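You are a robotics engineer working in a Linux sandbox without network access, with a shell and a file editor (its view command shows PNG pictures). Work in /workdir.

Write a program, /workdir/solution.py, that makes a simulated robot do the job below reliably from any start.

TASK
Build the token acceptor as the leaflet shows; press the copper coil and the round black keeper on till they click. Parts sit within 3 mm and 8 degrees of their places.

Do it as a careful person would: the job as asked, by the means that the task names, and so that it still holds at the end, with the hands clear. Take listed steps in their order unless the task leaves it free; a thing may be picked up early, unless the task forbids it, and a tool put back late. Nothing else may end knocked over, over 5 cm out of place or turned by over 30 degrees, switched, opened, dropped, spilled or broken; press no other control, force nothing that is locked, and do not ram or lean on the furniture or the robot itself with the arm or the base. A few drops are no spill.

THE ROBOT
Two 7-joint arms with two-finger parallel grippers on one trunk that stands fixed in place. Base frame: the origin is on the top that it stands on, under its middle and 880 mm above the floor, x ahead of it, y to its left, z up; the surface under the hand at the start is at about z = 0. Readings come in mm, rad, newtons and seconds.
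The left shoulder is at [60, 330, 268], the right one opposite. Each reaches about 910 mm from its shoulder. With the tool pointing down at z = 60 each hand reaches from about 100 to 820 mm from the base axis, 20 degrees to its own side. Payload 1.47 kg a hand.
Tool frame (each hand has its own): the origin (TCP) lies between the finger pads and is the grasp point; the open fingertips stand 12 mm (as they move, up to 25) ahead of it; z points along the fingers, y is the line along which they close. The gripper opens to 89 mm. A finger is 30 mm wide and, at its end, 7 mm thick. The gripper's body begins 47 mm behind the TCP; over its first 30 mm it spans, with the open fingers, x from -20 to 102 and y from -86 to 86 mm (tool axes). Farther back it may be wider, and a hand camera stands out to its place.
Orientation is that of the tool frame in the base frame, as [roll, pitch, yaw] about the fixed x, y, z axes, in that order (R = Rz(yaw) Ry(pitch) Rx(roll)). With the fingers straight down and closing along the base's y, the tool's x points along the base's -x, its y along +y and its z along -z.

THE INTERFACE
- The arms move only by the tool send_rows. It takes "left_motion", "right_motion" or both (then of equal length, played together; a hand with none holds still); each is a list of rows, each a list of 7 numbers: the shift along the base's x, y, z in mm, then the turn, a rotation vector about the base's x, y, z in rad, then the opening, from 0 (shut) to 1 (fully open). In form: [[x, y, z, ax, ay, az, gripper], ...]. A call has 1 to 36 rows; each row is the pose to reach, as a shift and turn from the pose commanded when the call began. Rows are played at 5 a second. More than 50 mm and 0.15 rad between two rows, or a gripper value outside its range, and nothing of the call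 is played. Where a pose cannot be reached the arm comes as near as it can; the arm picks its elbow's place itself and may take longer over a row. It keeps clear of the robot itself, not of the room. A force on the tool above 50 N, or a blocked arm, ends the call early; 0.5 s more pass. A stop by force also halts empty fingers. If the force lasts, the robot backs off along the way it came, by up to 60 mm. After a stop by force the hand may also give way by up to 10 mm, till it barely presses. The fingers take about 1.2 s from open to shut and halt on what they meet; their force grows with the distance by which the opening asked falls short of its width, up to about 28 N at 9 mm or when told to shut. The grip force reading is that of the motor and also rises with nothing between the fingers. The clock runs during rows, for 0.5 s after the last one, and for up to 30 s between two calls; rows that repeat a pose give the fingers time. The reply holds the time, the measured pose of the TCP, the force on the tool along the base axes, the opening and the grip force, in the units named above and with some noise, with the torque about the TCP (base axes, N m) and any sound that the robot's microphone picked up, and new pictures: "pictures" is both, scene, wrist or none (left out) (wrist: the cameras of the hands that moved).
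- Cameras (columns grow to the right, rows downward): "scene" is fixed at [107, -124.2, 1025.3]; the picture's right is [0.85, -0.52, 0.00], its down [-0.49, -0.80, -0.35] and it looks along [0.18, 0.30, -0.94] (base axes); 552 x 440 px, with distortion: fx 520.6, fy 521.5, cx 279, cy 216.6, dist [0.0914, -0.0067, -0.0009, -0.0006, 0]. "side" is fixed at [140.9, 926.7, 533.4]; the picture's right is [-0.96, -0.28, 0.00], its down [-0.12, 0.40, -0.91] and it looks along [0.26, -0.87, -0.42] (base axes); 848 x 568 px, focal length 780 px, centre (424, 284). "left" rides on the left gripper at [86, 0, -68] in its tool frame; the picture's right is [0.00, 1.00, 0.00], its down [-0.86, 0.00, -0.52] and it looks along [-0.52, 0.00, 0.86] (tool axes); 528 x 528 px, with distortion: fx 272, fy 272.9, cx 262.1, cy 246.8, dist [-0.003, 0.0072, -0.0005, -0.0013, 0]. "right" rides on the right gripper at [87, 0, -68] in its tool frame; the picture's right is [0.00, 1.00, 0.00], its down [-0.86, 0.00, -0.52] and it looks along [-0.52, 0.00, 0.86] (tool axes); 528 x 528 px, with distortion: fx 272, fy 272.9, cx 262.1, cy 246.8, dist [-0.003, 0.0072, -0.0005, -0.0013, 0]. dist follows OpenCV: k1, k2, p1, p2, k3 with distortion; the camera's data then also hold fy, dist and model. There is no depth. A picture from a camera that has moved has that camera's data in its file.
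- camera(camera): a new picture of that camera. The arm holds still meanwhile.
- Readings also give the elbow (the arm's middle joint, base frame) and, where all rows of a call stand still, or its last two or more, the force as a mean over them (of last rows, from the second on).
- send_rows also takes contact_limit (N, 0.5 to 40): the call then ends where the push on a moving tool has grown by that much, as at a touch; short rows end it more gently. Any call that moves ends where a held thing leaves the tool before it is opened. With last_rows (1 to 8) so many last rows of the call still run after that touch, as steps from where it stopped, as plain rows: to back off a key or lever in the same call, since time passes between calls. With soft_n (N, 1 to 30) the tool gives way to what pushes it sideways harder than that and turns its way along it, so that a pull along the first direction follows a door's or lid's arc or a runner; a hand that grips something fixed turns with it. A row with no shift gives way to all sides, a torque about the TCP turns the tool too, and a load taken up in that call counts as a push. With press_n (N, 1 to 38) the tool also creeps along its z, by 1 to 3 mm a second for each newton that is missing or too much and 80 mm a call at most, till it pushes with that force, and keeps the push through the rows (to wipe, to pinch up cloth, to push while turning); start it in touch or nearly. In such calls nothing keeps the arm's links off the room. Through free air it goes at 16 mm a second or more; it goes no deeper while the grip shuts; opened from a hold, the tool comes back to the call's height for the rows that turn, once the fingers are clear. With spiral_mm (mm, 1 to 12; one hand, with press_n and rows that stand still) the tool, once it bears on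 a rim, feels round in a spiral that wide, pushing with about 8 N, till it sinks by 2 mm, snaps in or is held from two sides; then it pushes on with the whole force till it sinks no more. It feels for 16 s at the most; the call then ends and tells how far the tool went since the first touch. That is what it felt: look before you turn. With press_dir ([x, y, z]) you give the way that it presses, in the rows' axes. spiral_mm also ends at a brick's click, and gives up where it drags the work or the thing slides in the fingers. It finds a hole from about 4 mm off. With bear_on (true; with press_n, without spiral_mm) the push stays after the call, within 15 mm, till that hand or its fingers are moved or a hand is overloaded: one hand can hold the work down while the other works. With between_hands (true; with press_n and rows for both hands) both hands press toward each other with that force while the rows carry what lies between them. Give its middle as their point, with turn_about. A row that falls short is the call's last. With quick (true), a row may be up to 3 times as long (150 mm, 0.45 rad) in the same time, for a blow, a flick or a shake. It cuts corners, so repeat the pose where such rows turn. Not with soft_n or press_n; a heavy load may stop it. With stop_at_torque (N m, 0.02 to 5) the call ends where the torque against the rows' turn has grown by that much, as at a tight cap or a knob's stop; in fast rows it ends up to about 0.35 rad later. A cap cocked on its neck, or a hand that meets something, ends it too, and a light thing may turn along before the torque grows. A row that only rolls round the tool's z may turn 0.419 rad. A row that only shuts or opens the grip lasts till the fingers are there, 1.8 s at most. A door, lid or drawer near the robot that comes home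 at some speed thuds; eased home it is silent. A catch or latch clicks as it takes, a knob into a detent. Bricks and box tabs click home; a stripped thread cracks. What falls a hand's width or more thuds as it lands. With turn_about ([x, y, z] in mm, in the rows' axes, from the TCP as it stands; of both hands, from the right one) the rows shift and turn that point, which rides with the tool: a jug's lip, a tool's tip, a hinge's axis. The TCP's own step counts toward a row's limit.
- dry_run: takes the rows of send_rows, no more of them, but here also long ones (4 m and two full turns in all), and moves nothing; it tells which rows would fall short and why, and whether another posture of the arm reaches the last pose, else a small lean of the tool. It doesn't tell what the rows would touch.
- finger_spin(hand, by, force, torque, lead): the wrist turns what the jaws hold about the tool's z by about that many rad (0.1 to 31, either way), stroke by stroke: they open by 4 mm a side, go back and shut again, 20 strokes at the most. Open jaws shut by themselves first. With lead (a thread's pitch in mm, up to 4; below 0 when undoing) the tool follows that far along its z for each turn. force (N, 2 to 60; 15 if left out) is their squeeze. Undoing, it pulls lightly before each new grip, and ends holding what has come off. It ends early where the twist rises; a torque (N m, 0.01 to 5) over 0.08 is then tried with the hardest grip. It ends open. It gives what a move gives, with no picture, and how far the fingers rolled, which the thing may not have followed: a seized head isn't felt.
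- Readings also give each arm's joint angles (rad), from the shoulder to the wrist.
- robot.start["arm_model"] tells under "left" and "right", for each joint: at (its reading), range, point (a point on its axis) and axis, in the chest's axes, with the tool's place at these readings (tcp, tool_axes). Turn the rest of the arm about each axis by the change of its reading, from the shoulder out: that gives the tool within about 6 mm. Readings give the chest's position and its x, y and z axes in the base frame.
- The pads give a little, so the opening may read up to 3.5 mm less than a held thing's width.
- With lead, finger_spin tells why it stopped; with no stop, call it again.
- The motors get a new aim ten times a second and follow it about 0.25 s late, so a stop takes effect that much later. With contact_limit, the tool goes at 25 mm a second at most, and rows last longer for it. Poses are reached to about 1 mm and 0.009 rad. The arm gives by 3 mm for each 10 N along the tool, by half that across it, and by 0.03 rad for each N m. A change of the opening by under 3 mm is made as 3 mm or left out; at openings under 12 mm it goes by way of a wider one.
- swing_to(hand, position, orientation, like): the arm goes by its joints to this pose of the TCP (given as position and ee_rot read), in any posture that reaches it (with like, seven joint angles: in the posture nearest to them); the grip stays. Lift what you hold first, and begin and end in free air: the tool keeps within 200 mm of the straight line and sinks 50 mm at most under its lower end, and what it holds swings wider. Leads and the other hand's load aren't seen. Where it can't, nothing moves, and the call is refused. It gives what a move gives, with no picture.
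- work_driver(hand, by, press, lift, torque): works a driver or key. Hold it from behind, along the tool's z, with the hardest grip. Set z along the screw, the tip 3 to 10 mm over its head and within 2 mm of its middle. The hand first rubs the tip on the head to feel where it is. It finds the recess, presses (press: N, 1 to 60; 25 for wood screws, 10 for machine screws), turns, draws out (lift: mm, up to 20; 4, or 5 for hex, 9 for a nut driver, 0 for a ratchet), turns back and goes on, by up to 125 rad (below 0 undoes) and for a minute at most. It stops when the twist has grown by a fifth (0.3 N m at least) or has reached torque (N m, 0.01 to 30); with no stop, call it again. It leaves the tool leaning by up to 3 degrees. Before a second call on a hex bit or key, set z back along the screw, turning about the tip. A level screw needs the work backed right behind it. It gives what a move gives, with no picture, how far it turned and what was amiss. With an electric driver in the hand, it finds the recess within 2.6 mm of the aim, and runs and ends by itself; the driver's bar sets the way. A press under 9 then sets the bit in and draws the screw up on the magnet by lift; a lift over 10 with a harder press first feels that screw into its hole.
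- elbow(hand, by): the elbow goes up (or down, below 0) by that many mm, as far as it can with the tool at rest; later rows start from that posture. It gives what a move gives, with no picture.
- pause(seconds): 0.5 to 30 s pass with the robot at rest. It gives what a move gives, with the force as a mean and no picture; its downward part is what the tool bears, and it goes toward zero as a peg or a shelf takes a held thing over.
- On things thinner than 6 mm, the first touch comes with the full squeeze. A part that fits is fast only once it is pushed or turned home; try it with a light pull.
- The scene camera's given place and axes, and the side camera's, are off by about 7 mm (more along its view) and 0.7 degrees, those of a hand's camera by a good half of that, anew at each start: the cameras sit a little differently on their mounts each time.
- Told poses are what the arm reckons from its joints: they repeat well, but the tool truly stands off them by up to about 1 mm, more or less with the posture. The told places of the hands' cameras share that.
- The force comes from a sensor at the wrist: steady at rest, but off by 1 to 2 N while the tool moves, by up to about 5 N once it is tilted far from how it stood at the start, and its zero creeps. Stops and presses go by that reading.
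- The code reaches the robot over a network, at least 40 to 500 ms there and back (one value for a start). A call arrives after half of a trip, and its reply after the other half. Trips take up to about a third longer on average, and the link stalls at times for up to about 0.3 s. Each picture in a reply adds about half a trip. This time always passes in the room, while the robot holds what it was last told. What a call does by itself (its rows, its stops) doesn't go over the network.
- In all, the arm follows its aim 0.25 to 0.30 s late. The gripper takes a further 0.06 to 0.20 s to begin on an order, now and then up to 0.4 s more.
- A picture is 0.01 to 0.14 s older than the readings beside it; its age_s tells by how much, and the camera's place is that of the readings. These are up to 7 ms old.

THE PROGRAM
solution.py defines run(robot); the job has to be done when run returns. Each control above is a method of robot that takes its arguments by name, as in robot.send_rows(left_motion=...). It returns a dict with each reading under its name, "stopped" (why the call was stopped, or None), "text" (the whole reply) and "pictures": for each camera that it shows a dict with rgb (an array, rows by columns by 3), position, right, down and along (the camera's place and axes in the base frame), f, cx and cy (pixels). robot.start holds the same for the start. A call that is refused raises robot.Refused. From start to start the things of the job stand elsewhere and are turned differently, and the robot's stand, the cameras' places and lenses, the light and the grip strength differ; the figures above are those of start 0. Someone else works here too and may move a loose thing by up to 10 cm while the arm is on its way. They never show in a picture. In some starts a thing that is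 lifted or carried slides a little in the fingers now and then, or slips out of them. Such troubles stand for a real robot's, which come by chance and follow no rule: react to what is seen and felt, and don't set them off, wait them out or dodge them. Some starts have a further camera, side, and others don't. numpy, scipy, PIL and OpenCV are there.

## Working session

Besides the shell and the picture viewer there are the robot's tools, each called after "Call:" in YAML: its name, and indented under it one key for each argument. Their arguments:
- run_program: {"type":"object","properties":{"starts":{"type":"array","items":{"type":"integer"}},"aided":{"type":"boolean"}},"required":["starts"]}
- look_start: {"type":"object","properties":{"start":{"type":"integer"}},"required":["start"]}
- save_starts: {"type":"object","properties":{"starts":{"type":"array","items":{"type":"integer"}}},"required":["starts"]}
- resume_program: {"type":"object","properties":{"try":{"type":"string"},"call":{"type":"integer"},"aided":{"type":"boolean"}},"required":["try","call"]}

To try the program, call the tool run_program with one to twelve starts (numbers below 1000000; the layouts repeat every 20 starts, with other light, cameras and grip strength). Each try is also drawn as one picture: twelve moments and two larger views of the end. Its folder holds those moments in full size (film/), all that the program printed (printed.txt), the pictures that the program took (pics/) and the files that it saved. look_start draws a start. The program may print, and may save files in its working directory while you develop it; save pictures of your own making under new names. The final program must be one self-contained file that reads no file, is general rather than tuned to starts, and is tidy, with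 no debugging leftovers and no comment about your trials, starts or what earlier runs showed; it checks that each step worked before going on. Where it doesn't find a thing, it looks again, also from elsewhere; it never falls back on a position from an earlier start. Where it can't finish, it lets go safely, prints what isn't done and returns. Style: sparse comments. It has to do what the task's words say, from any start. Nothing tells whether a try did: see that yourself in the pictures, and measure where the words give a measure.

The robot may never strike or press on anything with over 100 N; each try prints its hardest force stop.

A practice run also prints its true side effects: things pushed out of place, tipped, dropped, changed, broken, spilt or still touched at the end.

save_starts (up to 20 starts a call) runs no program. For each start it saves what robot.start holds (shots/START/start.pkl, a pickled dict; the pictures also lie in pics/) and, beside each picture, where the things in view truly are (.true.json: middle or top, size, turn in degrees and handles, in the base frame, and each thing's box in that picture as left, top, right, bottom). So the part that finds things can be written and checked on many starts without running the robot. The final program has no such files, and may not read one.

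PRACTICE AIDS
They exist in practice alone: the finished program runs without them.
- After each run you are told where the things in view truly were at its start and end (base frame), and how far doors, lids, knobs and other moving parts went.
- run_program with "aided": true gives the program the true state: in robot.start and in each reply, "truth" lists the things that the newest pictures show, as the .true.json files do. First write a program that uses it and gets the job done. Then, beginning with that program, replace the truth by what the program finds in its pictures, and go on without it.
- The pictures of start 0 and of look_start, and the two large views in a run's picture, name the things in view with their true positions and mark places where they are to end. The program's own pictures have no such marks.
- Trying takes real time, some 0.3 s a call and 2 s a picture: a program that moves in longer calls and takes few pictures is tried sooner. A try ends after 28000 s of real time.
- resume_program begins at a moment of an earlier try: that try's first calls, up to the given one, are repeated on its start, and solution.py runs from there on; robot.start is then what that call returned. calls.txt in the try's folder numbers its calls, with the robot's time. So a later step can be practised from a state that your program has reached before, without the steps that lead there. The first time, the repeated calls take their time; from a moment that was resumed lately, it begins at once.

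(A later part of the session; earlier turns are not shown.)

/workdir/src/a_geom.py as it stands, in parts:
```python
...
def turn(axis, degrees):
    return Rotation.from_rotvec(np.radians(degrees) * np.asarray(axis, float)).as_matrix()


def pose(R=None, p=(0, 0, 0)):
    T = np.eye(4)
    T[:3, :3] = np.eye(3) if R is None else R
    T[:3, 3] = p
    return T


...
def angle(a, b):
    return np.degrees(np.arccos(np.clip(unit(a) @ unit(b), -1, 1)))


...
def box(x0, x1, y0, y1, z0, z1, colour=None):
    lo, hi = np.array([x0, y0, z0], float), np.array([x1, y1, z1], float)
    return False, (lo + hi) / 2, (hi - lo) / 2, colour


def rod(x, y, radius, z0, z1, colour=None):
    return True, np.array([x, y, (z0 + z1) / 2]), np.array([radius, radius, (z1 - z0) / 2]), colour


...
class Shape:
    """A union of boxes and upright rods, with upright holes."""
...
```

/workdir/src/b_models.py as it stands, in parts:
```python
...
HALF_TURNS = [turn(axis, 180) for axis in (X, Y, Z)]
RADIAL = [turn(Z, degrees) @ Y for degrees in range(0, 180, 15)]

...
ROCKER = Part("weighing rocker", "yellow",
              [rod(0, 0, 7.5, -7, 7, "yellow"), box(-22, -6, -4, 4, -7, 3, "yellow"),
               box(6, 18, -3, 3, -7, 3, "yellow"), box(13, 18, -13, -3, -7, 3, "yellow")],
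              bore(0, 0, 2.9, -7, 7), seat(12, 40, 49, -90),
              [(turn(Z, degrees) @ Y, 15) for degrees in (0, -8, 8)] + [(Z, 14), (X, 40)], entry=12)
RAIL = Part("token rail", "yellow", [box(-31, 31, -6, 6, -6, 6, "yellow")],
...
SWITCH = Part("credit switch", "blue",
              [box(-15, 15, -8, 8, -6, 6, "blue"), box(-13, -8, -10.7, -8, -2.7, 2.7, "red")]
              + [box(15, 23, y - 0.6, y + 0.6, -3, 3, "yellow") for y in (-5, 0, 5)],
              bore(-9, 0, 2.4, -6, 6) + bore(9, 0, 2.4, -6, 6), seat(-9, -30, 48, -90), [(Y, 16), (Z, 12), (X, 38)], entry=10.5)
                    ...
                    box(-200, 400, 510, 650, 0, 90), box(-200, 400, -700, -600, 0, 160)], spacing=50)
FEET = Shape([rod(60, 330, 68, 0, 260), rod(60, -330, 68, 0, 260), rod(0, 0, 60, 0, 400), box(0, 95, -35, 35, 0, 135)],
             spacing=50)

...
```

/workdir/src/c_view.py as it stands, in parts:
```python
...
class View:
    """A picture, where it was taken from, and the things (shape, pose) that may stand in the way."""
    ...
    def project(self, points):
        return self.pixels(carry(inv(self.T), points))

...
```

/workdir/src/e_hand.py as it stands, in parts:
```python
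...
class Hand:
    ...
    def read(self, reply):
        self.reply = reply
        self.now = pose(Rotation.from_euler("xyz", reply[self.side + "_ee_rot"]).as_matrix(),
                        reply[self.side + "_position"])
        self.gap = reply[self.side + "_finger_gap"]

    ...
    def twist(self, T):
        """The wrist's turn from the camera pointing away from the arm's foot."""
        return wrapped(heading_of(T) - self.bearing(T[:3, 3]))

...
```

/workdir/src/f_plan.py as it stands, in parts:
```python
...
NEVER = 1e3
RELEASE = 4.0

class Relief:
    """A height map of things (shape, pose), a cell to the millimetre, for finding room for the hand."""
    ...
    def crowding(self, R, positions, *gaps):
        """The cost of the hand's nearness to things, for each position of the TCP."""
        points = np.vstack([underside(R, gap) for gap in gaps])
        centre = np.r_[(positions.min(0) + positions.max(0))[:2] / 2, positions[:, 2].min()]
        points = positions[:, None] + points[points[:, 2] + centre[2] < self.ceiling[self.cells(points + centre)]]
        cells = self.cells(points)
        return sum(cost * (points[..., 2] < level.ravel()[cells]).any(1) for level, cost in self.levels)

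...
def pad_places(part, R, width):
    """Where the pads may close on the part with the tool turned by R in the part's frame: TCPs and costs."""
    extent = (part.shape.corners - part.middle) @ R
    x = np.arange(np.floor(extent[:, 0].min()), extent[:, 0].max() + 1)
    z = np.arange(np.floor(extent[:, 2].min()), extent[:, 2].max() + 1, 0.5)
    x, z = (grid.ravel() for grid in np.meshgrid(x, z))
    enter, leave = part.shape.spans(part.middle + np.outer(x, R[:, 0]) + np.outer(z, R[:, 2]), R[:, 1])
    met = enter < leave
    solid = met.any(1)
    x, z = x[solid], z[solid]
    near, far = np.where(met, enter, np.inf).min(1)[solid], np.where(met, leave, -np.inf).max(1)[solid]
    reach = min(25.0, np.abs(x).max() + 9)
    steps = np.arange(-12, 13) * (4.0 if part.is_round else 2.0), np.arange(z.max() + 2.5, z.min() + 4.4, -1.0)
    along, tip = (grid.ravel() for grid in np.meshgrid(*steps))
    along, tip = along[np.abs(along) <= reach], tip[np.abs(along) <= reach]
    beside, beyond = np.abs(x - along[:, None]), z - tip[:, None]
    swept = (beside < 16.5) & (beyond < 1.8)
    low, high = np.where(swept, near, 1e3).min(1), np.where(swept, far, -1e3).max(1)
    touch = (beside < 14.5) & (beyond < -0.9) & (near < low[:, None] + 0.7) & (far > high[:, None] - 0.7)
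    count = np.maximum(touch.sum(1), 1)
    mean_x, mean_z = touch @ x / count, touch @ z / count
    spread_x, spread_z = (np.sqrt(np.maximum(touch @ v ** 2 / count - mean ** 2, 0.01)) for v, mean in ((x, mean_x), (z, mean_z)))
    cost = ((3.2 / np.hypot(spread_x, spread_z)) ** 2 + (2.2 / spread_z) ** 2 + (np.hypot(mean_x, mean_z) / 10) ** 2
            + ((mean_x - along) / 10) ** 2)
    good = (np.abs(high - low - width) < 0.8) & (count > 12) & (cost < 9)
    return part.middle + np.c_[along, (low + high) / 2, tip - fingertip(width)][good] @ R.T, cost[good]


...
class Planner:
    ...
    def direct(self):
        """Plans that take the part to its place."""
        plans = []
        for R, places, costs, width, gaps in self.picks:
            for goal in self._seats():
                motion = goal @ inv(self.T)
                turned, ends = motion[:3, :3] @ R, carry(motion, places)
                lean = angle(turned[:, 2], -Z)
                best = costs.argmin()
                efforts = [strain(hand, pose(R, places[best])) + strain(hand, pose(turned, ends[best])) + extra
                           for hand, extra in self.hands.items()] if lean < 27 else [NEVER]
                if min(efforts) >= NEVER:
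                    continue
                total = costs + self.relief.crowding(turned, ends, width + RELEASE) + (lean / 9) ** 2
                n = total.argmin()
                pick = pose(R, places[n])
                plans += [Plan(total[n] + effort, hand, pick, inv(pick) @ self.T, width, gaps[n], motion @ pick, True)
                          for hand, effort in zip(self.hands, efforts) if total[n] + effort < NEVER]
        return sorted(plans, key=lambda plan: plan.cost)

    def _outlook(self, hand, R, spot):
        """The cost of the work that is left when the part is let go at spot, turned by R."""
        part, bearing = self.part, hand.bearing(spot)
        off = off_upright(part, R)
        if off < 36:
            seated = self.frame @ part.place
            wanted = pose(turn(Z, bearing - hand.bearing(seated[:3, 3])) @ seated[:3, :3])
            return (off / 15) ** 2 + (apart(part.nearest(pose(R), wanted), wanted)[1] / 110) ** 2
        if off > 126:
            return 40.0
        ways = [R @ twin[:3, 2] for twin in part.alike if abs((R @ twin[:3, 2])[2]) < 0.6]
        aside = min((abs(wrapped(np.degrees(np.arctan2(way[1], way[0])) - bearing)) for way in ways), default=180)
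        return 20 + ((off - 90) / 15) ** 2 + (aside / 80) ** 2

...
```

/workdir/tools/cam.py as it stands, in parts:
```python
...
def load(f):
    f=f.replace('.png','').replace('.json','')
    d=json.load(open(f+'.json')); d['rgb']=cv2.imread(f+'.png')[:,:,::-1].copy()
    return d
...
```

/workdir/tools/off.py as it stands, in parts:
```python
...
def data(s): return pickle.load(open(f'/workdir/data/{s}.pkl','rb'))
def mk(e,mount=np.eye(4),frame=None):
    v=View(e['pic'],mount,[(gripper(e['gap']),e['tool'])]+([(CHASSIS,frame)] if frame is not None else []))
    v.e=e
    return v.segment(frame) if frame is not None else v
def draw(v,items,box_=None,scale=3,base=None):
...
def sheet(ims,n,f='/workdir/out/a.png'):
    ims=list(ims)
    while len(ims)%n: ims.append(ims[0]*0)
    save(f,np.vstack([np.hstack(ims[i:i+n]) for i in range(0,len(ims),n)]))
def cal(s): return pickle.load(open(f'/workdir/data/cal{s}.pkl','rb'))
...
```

```bash
cd /workdir && python3 - <<'EOF'
s=open('/workdir/src/b_models.py').read()
s=s.replace("for degrees in (0, -8, 8)]","for degrees in (0, -4, -8, 8)]")
s=s.replace("RADIAL = [turn(Z, degrees) @ Y for degrees in range(0, 180, 15)]","RADIAL = [turn(Z, degrees) @ Y for degrees in range(0, 180, 20)]")
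open('/workdir/src/b_models.py','w').write(s)
s=open('/workdir/src/f_plan.py').read()
s=s.replace("RELEASE = 4.0","RELEASE = 3.5")
s=s.replace("steps = np.arange(-12, 13) * (4.0 if part.is_round else 2.0),","steps = np.arange(-24, 25, 4.0 if part.is_round else 1.0 if part is ROCKER else 2.0),")
s=s.replace("swept = (beside < 16.5)","swept = (beside < 16.2)")
s=s.replace('''                total = costs + self.relief.crowding(turned, ends, width + RELEASE) + (lean / 9) ** 2
''','''                blocked = self.relief.crowding(turned, ends, width + RELEASE) >= NEVER
                total = costs + self.relief.crowding(turned, ends, width) + NEVER * blocked + (lean / 8) ** 2
''')
s=s.replace("return 40.0","return 70.0").replace("return 20 + ((off","return 35 + ((off")
open('/workdir/src/f_plan.py','w').write(s)
EOF
export OMP_NUM_THREADS=1 OPENBLAS_NUM_THREADS=1; (timeout 500 python3 tools/u5.py $(seq 0 9) > out/l0.txt 2>&1 & timeout 500 python3 tools/u5.py $(seq 10 19) > out/l1.txt 2>&1; wait); cat out/l0.txt out/l1.txt | awk '$3!="F" || $4>8 || /!/ || $1==11'
```

```text
0 rail    F 12.5 l w12 g27 tip [-20.4   0.   -0.8] pick tw46 lean6 fold275 rel tw-43 lean13  5.7s
0 switch  F 11.7 r w38 g47 tip [ 4.   4.  -3.5] pick tw56 lean0 fold311 rel tw117 lean0  0.7s
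1 slug magnet NO PLAN [149.22   9.41   8.16]
1 switch  F 9.1 r w16 g21 tip [10.  -0.  -3.5] pick tw-19 lean0 fold224 rel tw-138 lean0  0.5s
2 rocker  ASIDE 26.9 l w40 g55 tip [-2.  -0.3  5.1] pick tw-96 lean14 fold194 rel tw-67 lean59 (array([338., 192.,  27.]), 'off32', 'drop0.6') 3.7s
2 rocker  F 8.1 l w15 g30 tip [-3.2  0.2 -1.4] pick tw20 lean0 fold243 rel tw146 lean0  1.9s
2 rail    F 11.6 l! w12 g27 tip [-4.1 -0.  -0. ] pick tw128 lean14 fold436 rel tw-35 lean13  3.4s
2 switch  F 10.2 r w16 g31 tip [-3.3  0.   3.8] pick tw-58 lean12 fold140 rel tw40 lean11  0.5s
4 rail    ASIDE 9.7 l w12 g27 tip [-15.4   0.    0.6] pick tw32 lean15 fold335 rel tw-28 lean22 (array([410., 170.,  31.]), 'off0', 'drop1.3') 5.9s
5 magnet  F 8.9 r w22 g37 tip [-0.  14.  -0.5] pick tw-95 lean0 fold111 rel tw42 lean0  1.4s
5 rail    ASIDE 8.2 l! w12 g27 tip [-5.4  0.   2.6] pick tw72 lean12 fold542 rel tw-29 lean30 (array([385., 215.,  31.]), 'off0', 'drop1.2') 4.3s
5 switch  F 12.1 r w16 g25 tip [-1.3  0.   3.4] pick tw35 lean12 fold251 rel tw-139 lean12  0.5s
6 magnet  ASIDE 7.7 r w16 g25 tip [ 3.5  2.8 -0. ] pick tw-70 lean24 fold177 rel tw68 lean43 (array([ 310., -136.,   43.]), 'off21', 'drop2.4') 1.6s
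7 rocker  F 8.5 l w15 g20 tip [-3.2  0.2 -1.4] pick tw54 lean0 fold210 rel tw-41 lean0  2.0s
7 switch  ASIDE 36.5 r w12 g27 tip [-5.3 -7.6  0. ] pick tw38 lean0 fold295 rel tw60 lean0 (array([ 393., -241.,   28.]), 'off89', 'drop0.0') 2.9s
7 switch  ASIDE 35.8 r w12 g27 tip [-0. -8.  0.] pick tw59 lean0 fold272 rel tw60 lean0 (array([ 395., -235.,   28.]), 'off90', 'drop0.0') 1.3s
7 switch  ASIDE 35.8 r w12 g27 tip [-0. -8.  0.] pick tw60 lean0 fold272 rel tw60 lean0 (array([ 395., -235.,   28.]), 'off90', 'drop0.0') 1.3s
7 switch  ASIDE 35.8 r w12 g27 tip [-0. -8.  0.] pick tw60 lean0 fold272 rel tw60 lean0 (array([ 395., -235.,   28.]), 'off90', 'drop0.0') 1.3s
8 magnet  ASIDE 8.9 r w16 g31 tip [ 8.7  4.9 -0. ] pick tw-43 lean24 fold154 rel tw69 lean43 (array([ 379., -241.,   43.]), 'off21', 'drop2.3') 2.0s
9 rocker  ASIDE 4.9 l w15 g30 tip [-17.2  -2.4  -5.4] pick tw-30 lean0 fold301 rel tw87 lean0 (array([359., 169.,  39.]), 'off0', 'drop0.6') 2.6s
9 rocker  F 8.2 l w15 g30 tip [-3.2  0.2 -1.4] pick tw-102 lean0 fold264 rel tw-41 lean0  1.6s
9 coil    ASIDE 13.7 l w22 g37 tip [ 1.4 -0.5  4. ] pick tw-22 lean19 fold332 rel tw-67 lean59 (array([391., 277.,  28.]), 'off30', 'drop0.3') 1.4s
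10 rail    F 11.5 r! w12 g27 tip [-0.1  0.   0.5] pick tw-135 lean7 fold573 rel tw9 lean11  3.8s
11 magnet  F 5.1 r w16 g31 tip [-5.6  0.   2.7] pick tw27 lean12 fold150 rel tw-48 lean11  1.5s
11 rocker  F 7.6 l w15 g30 tip [-2.1  0.3 -1.4] pick tw23 lean0 fold346 rel tw142 lean0  2.2s
11 rail    F 8.0 r w12 g27 tip [-4.2 -0.  -0.6] pick tw20 lean12 fold109 rel tw19 lean12  2.3s
11 coil    F 1.6 l w22 g37 tip [-0. -0. -5.] pick tw-28 lean0 fold277 rel tw-26 lean0  5.6s
11 switch  F 9.8 r w38 g53 tip [ 4.   2.  -2.5] pick tw87 lean0 fold368 rel tw-49 lean0  1.0s
11 plate   F 0.7 r w12 g27 tip [-12.    0.    6.5] pick tw59 lean0 fold289 rel tw36 lean0  0.4s
11 lever   F 2.4 l w14 g29 tip [ 5.3  0.  -3. ] pick tw3 lean0 fold250 rel tw66 lean0  1.1s
11 keeper  F 1.6 r w16 g31 tip [ 0.  -0.  -4.5] pick tw4 lean0 fold295 rel tw0 lean0  2.9s
12 switch  F 12.2 r w38 g53 tip [ 4.   6.  -4.5] pick tw-114 lean0 fold173 rel tw-48 lean0  0.5s
13 magnet  ASIDE 6.2 r w16 g31 tip [ 1.9 -3.   0. ] pick tw-39 lean24 fold196 rel tw68 lean51 (array([ 356., -382.,   29.]), 'off14', 'drop0.2') 2.1s
13 rocker  ASIDE 9.0 l w40 g55 tip [-2.  -8.7 -5.4] pick tw-61 lean0 fold279 rel tw30 lean0 (array([356., 177.,  26.]), 'off0', 'drop0.6') 3.7s
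13 switch  ASIDE 14.2 r w38 g53 tip [4.  3.6 9.5] pick tw-109 lean12 fold187 rel tw67 lean59 (array([ 364., -349.,   28.]), 'off18', 'drop-0.0') 1.7s
14 switch  F 8.6 r w38 g53 tip [ 4.   2.  -3.5] pick tw74 lean0 fold205 rel tw-49 lean0  0.9s
14 keeper  ASIDE 42.1 r w16 g31 tip [-2.8 -2.3  2.3] pick tw-44 lean12 fold258 rel tw68 lean59 (array([ 356., -337.,   28.]), 'off109', 'drop2.2') 2.6s
14 keeper  ASIDE 7.7 r w16 g31 tip [ 2.3 -0.   3.6] pick tw63 lean11 fold258 rel tw68 lean59 (array([ 356., -337.,   28.]), 'off18', 'drop2.2') 1.2s
15 rocker  F 8.3 l w15 g24 tip [-2.1  0.3 -1.4] pick tw-45 lean0 fold247 rel tw120 lean0  2.6s
15 rail    ASIDE 20.1 l w62 g77 tip [ -0.   -3.5 -10. ] pick tw-104 lean0 fold106 rel tw-91 lean59 (array([394., 384.,  26.]), 'off31', 'drop0.1') 1.9s
16 rocker  ASIDE 19.7 l w40 g55 tip [-2.   2.   8.1] pick tw117 lean9 fold262 rel tw-67 lean59 (array([366., 189.,  28.]), 'off29', 'drop-0.0') 4.7s
16 rocker  F 8.1 l w15 g30 tip [-3.2  0.2 -1.4] pick tw20 lean0 fold268 rel tw146 lean0  1.8s
17 switch  F 12.2 r w16 g21 tip [ 9.8 -0.   2.1] pick tw99 lean30 fold142 rel tw34 lean6  0.6s
18 rocker  ASIDE 18.5 l w40 g55 tip [-2.  2.  6.] pick tw97 lean9 fold207 rel tw-67 lean59 (array([353., 189.,  27.]), 'off29', 'drop1.0') 3.3s
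18 rail    ASIDE 7.0 r w12 g27 tip [ 0.8 -0.   4.4] pick tw-22 lean27 fold397 rel tw-117 lean36 (array([ 368., -349.,   31.]), 'off0', 'drop0.7') 5.0s
```

```bash
cd /workdir && cat > tools/u6.py <<'EOF'
from off import *
from f_plan import *
class Fake:
    def __init__(s,st): s.start=st
s=7;i=4;part=PARTS[i]
D=data(s); F=cal(s)['left'][1]; P=pickle.load(open(f'data/poses{s}.pkl','rb'))
L,R=Hand(Fake(D['start']),'left'),Hand(Fake(D['start']),'right'); T=P[part.name]; print(T)
things=[(BOARD,F),(CHASSIS,F),(BACKDROP,F),(FEET,np.eye(4))]+[(p.shape,F@p.place) for p in PARTS[:i]]+[(p.shape,P[p.name]) for p in PARTS[i+1:]]
pl=Planner(part,T,F,Relief(things),{R:0,L:4})
for Rr,pp,c,w,g in pl.picks: print(w,len(pp),c.min().round(1),R.twist(pose(Rr,pp[0])).round(),angle(Rr[:,2],-Z).round())
ims=[]
B=Shape([box(0,95,-35,35,0,135)],spacing=3)
for s in (14,15,0):
    st=pickle.load(open(f'shots/{s}/start.pkl','rb')); v=View(st['pictures']['side']); u=v.project(np.array([50,0,70.]))
    ims.append(draw(v,[(B,np.eye(4))],(u[0]-100,u[1]-100,u[0]+100,u[1]+100),3,base=np.clip(v.rgb*1.8,0,255)))
for s,side in ((1,'left'),(1,'right'),(0,'left')):
    c=cal(s)
    v=[mk(e,c[side][0]) for e in data(s)['log'] if e['side']==side and e['tag']=='survey'][1]; u=v.project(np.array([50,0,70.]))
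    ims.append(draw(v,[(B,np.eye(4))],(u[0]-150,u[1]-150,u[0]+150,u[1]+150),2,base=np.clip(v.rgb*1.8,0,255)))
sheet(ims,3)
EOF
python3 tools/u6.py
```

```text
[[   0.52    0.04    0.86  412.39]
 [   0.85    0.09   -0.52 -192.38]
 [  -0.1     1.      0.01   10.03]
 [   0.      0.      0.      1.  ]]
12 195 1.0 40.0 1.0
12 124 2.1 39.0 12.0
12 194 1.3 38.0 12.0
12 187 1.4 38.0 24.0
12 196 1.0 -142.0 1.0
12 194 1.3 -142.0 12.0
12 187 1.4 -144.0 24.0
12 163 1.2 -141.0 12.0
12 116 2.4 -141.0 24.0
```

View /workdir/out/a.png

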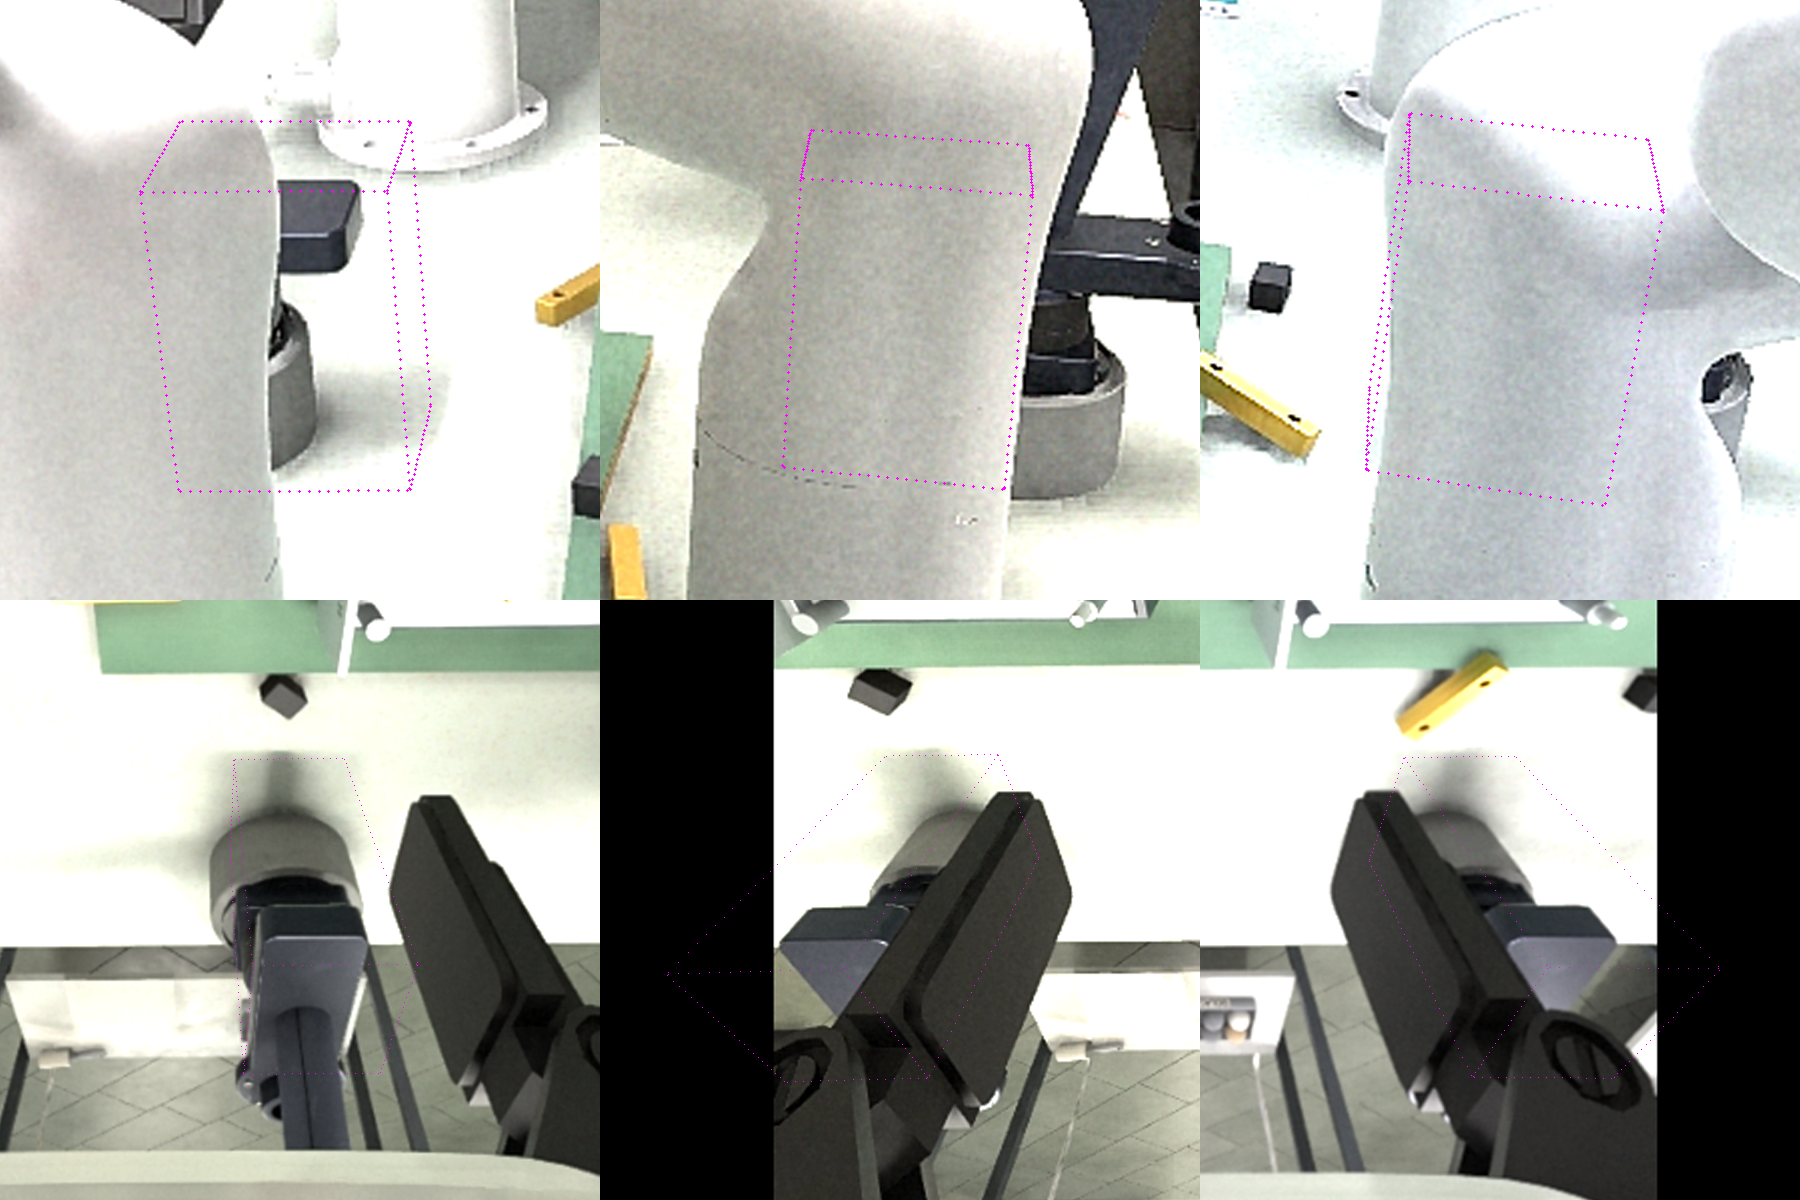

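```bash
cd /workdir && python3 - <<'EOF'
s=open('/workdir/src/b_models.py').read()
s=s.replace('''rod(0, 0, 60, 0, 400), box(0, 95, -35, 35, 0, 135)],
             spacing=50)''','''rod(0, 0, 50, 0, 50), rod(0, 0, 24, 0, 400),
              box(-60, 83, -27, 27, 0, 118)], spacing=50)''')
open('/workdir/src/b_models.py','w').write(s)
EOF
cat > tools/u6.py <<'EOF'
from off import *
from f_plan import *
part=SWITCH
for down in (Y,-Y):
  for tilt in (0,-12,-24):
    R=np.c_[np.cross(X,down),X,down]@turn(Y,tilt); P,c=pad_places(part,R,38); print(down,tilt,len(P),c.min() if len(P) else None)
EOF
python3 tools/u6.py
```

```text
[0. 1. 0.] 0 164 0.8110057651334754
[0. 1. 0.] -12 179 0.7968299151067524
[0. 1. 0.] -24 188 0.8880737372894008
[-0. -1. -0.] 0 195 0.8110057651334754
[-0. -1. -0.] -12 207 0.7968299151067524
[-0. -1. -0.] -24 203 0.8880737372894008
```

```bash
cd /workdir && ls . src tools data | head -120 && wc -l src/*.py && cat src/a_geom.py
```

```text
.:
data
out
pics
runs
shots
solution.py
src
start0
tools

data:
0.pkl
1.pkl
10.pkl
11.pkl
12.pkl
13.pkl
14.pkl
15.pkl
16.pkl
17.pkl
18.pkl
19.pkl
2.pkl
3.pkl
4.pkl
5.pkl
6.pkl
7.pkl
8.pkl
9.pkl
cal0.pkl
cal1.pkl
cal10.pkl
cal11.pkl
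cal12.pkl
cal13.pkl
cal14.pkl
cal15.pkl
cal16.pkl
cal17.pkl
cal18.pkl
cal19.pkl
cal2.pkl
cal3.pkl
cal4.pkl
cal5.pkl
cal6.pkl
cal7.pkl
cal8.pkl
cal9.pkl
poses0.pkl
poses1.pkl
poses10.pkl
poses11.pkl
poses12.pkl
poses13.pkl
poses14.pkl
poses15.pkl
poses16.pkl
poses17.pkl
poses18.pkl
poses19.pkl
poses2.pkl
poses3.pkl
poses4.pkl
poses5.pkl
poses6.pkl
poses7.pkl
poses8.pkl
poses9.pkl

src:
__pycache__
a_geom.py
b_models.py
c_view.py
d_find.py
e_hand.py
f_plan.py

tools:
cal_ch.py
cal_parts.py
cal_parts2.py
calib.py
cam.py
collect.py
crops.py
fk.py
lib0.py
off.py
s1.py
sheet.py
sum3.py
t1.py
t2.py
t3.py
t4.py
t5.py
t6.py
t7.py
t8.py
t9.py
u1.py
u2.py
u3.py
u4.py
u5.py
u6.py
  194 src/a_geom.py
  100 src/b_models.py
  289 src/c_view.py
  198 src/d_find.py
  161 src/e_hand.py
  218 src/f_plan.py
 1160 total
import functools
import itertools

import cv2
import numpy as np
from scipy import ndimage
from scipy.spatial.transform import Rotation

X, Y, Z = np.eye(3)


# ---------------------------------------------------------------- poses and solids

def turn(axis, degrees):
    return Rotation.from_rotvec(np.radians(degrees) * np.asarray(axis, float)).as_matrix()


def pose(R=None, p=(0, 0, 0)):
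    T = np.eye(4)
    T[:3, :3] = np.eye(3) if R is None else R
    T[:3, 3] = p
    return T


def inv(T):
    return pose(T[:3, :3].T, -T[:3, :3].T @ T[:3, 3])


def carry(T, points):
    return np.asarray(points, float) @ T[:3, :3].T + T[:3, 3]


def shifted(T, shift):
    return pose(T[:3, :3], T[:3, 3] + shift)


def nudged(T, step):
    """T shifted by step[:3] and turned about its own origin by the rotation vector step[3:]."""
    return pose(Rotation.from_rotvec(step[3:]).as_matrix() @ T[:3, :3], T[:3, 3] + step[:3])


def offset(T, origin):
    return np.r_[T[:3, 3] - origin[:3, 3], Rotation.from_matrix(T[:3, :3] @ origin[:3, :3].T).as_rotvec()]


def apart(A, B):
    """Distance in mm and angle in degrees between two poses."""
    step = offset(A, B)
    return np.linalg.norm(step[:3]), np.degrees(np.linalg.norm(step[3:]))


def unit(v):
    v = np.asarray(v, float)
    return v / np.maximum(np.linalg.norm(v, axis=-1, keepdims=True), 1e-12)


def angle(a, b):
    return np.degrees(np.arccos(np.clip(unit(a) @ unit(b), -1, 1)))


def aligning(a, b):
    """The least turn that takes direction a to direction b."""
    axis = np.cross(a, b)
    if np.linalg.norm(axis) < 1e-9:
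        axis = np.cross(a, X if abs(a[0]) < 0.9 else Y)
    return turn(unit(axis), angle(a, b))


def box(x0, x1, y0, y1, z0, z1, colour=None):
    lo, hi = np.array([x0, y0, z0], float), np.array([x1, y1, z1], float)
    return False, (lo + hi) / 2, (hi - lo) / 2, colour


def rod(x, y, radius, z0, z1, colour=None):
    return True, np.array([x, y, (z0 + z1) / 2]), np.array([radius, radius, (z1 - z0) / 2]), colour


SIGNS = np.array(list(itertools.product((-1, 1), repeat=3)), float)


def circle(count):
    a = (np.arange(count) + 0.5) * 2 * np.pi / count
    return np.c_[np.cos(a), np.sin(a), np.zeros(count)]


class Shape:
    """A union of boxes and upright rods, with upright holes."""

    def __init__(self, solids, holes=(), spacing=1.2):
        self.round = np.array([s[0] for s in solids])
        self.centre = np.array([s[1] for s in solids])
        self.half = np.array([s[2] for s in solids])
        self.colour = [s[3] for s in solids]
        self.holes = list(holes)
        self.spacing = spacing
        self.hulls = [c + (np.r_[circle(20) - Z, circle(20) + Z] if r else SIGNS) * h for r, c, h, _ in solids]
        self.corners = np.vstack(self.hulls)
        self.radius = np.linalg.norm(self.corners, axis=1).max()
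        edges = []
        for index, (is_round, c, h, _) in enumerate(solids):
            if is_round:
                edges += [self._rim(c + s * h[2] * Z, h[0], 1, s * Z, index) for s in (-1, 1)]
                continue
            for k, sa, sb in itertools.product(range(3), (-1, 1), (-1, 1)):
                along, a, b = np.eye(3)[[k, (k + 1) % 3, (k + 2) % 3]]
                edges.append(self._line(c + (sa * a + sb * b) * h, along, h[k], sa * a, sb * b, index))
        for x, y, radius, z, side in self.holes:
            edges.append(self._rim(np.array([x, y, z]), radius, -1, side * Z, -1))
        self.edges = [np.concatenate(column) for column in zip(*edges)]

    def _line(self, middle, along, half, face_a, face_b, owner):
        count = max(1, int(round(2 * half / min(self.spacing * max(1, half / 16), 4))))
        reach = max(half - 0.9, 0)
        points = middle + np.outer(np.linspace(-reach, reach, count) if count > 1 else [0], along)
        return (points, *(np.tile(v, (count, 1)) for v in (along, face_a, face_b)), np.full(count, owner))

    def _rim(self, middle, radius, outward, face, owner):
        count = max(8, int(round(2 * np.pi * radius / self.spacing)))
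        ring = circle(count)
        return middle + radius * ring, np.cross(Z, ring), outward * ring, np.tile(face, (count, 1)), np.full(count, owner)

    def painted(self, colour):
        return np.array([own in (("black", "copper") if colour == "coil" else (colour,)) for own in self.colour])

    def outline(self, eye):
        """Edge samples seen from eye: points, tangents, the two faces' normals and the solid they belong to."""
        edges = [self.edges]
        for index in np.flatnonzero(self.round):
            c, h = self.centre[index], self.half[index]
            toward = (eye - c) * [1, 1, 0]
            distance = np.linalg.norm(toward)
            if distance > 1.5 * h[0] and h[2] > 1.2:
                for side in (-1, 1):
                    out = turn(Z, side * np.degrees(np.arccos(h[0] / distance))) @ toward / distance
                    lean = 0.5 * toward / distance
                    edges.append(self._line(c + h[0] * out, Z, h[2], out + lean, out - lean, index))
        return [np.concatenate(column) for column in zip(*edges)]

    def skin(self):
        """Points all over the solids, closer together on thin ones, and their normals."""
        points, normals = [], []
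        for c, h in zip(self.centre, self.half):
            pitch = np.clip(0.55 * h.min(), 2, 7 if h.min() < 40 else 14)
            for k, side in itertools.product(range(3), (-1, 1)):
                lines = [[side * h[k]] if j == k else np.linspace(-h[j], h[j], int(2 * h[j] / pitch) + 2) for j in range(3)]
                face = c + np.stack(np.meshgrid(*lines), -1).reshape(-1, 3)
                points.append(face)
                normals.append(np.tile(side * np.eye(3)[k], (len(face), 1)))
        return np.vstack(points), np.vstack(normals)

    def spans(self, start, way, grow=0.0):
        """Where the rays start + t * way enter and leave each solid."""
        o = np.atleast_2d(start)[:, None, :] - self.centre
        d = np.atleast_2d(way)[:, None, :]
        d = np.where(np.abs(d) < 1e-9, 1e-9, d)
        h = np.maximum(self.half + grow, 0.01)
        t0, t1 = (-h - o) / d, (h - o) / d
        near, far = np.minimum(t0, t1), np.maximum(t0, t1)
        enter, leave = near.max(2), far.min(2)
        if self.round.any():
            r = self.round
            a = (d[..., :2] ** 2).sum(2)
            b = (o[:, r, :2] * d[..., :2]).sum(2)
            square = b * b - a * ((o[:, r, :2] ** 2).sum(2) - h[r, 0] ** 2)
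            root = np.sqrt(np.maximum(square, 0))
            enter[:, r] = np.maximum(near[:, r, 2], (-b - root) / a)
            leave[:, r] = np.where(square > 0, np.minimum(far[:, r, 2], (-b + root) / a), -np.inf)
        return enter, leave

    def hides(self, points, eye, grow=-0.06):
        enter, leave = self.spans(points, eye - points, grow)
        return ((enter < leave) & (leave > 0) & (enter < 1)).any(1)

    def first_hit(self, start, way):
        """The solid that each ray meets first (-1 for none) and how far along."""
        enter, leave = self.spans(start, way)
        enter = np.where((enter < leave) & (leave > 0), enter, np.inf)
        depth = enter.min(1)
        return np.where(np.isfinite(depth), enter.argmin(1), -1), depth

    def distance(self, points):
        q = points[:, None, :] - self.centre
        d = np.abs(q) - self.half
        r = self.round
        d[:, r, 0] = np.hypot(q[:, r, 0], q[:, r, 1]) - self.half[r, 0]
        d[:, r, 1] = -1e3
        return (np.linalg.norm(np.maximum(d, 0), axis=2) + np.minimum(d.max(2), 0)).min(1)


def bore(x, y, radius, z0, z1):
    return [(x, y, radius, z0, -1), (x, y, radius, z1, 1)]
```

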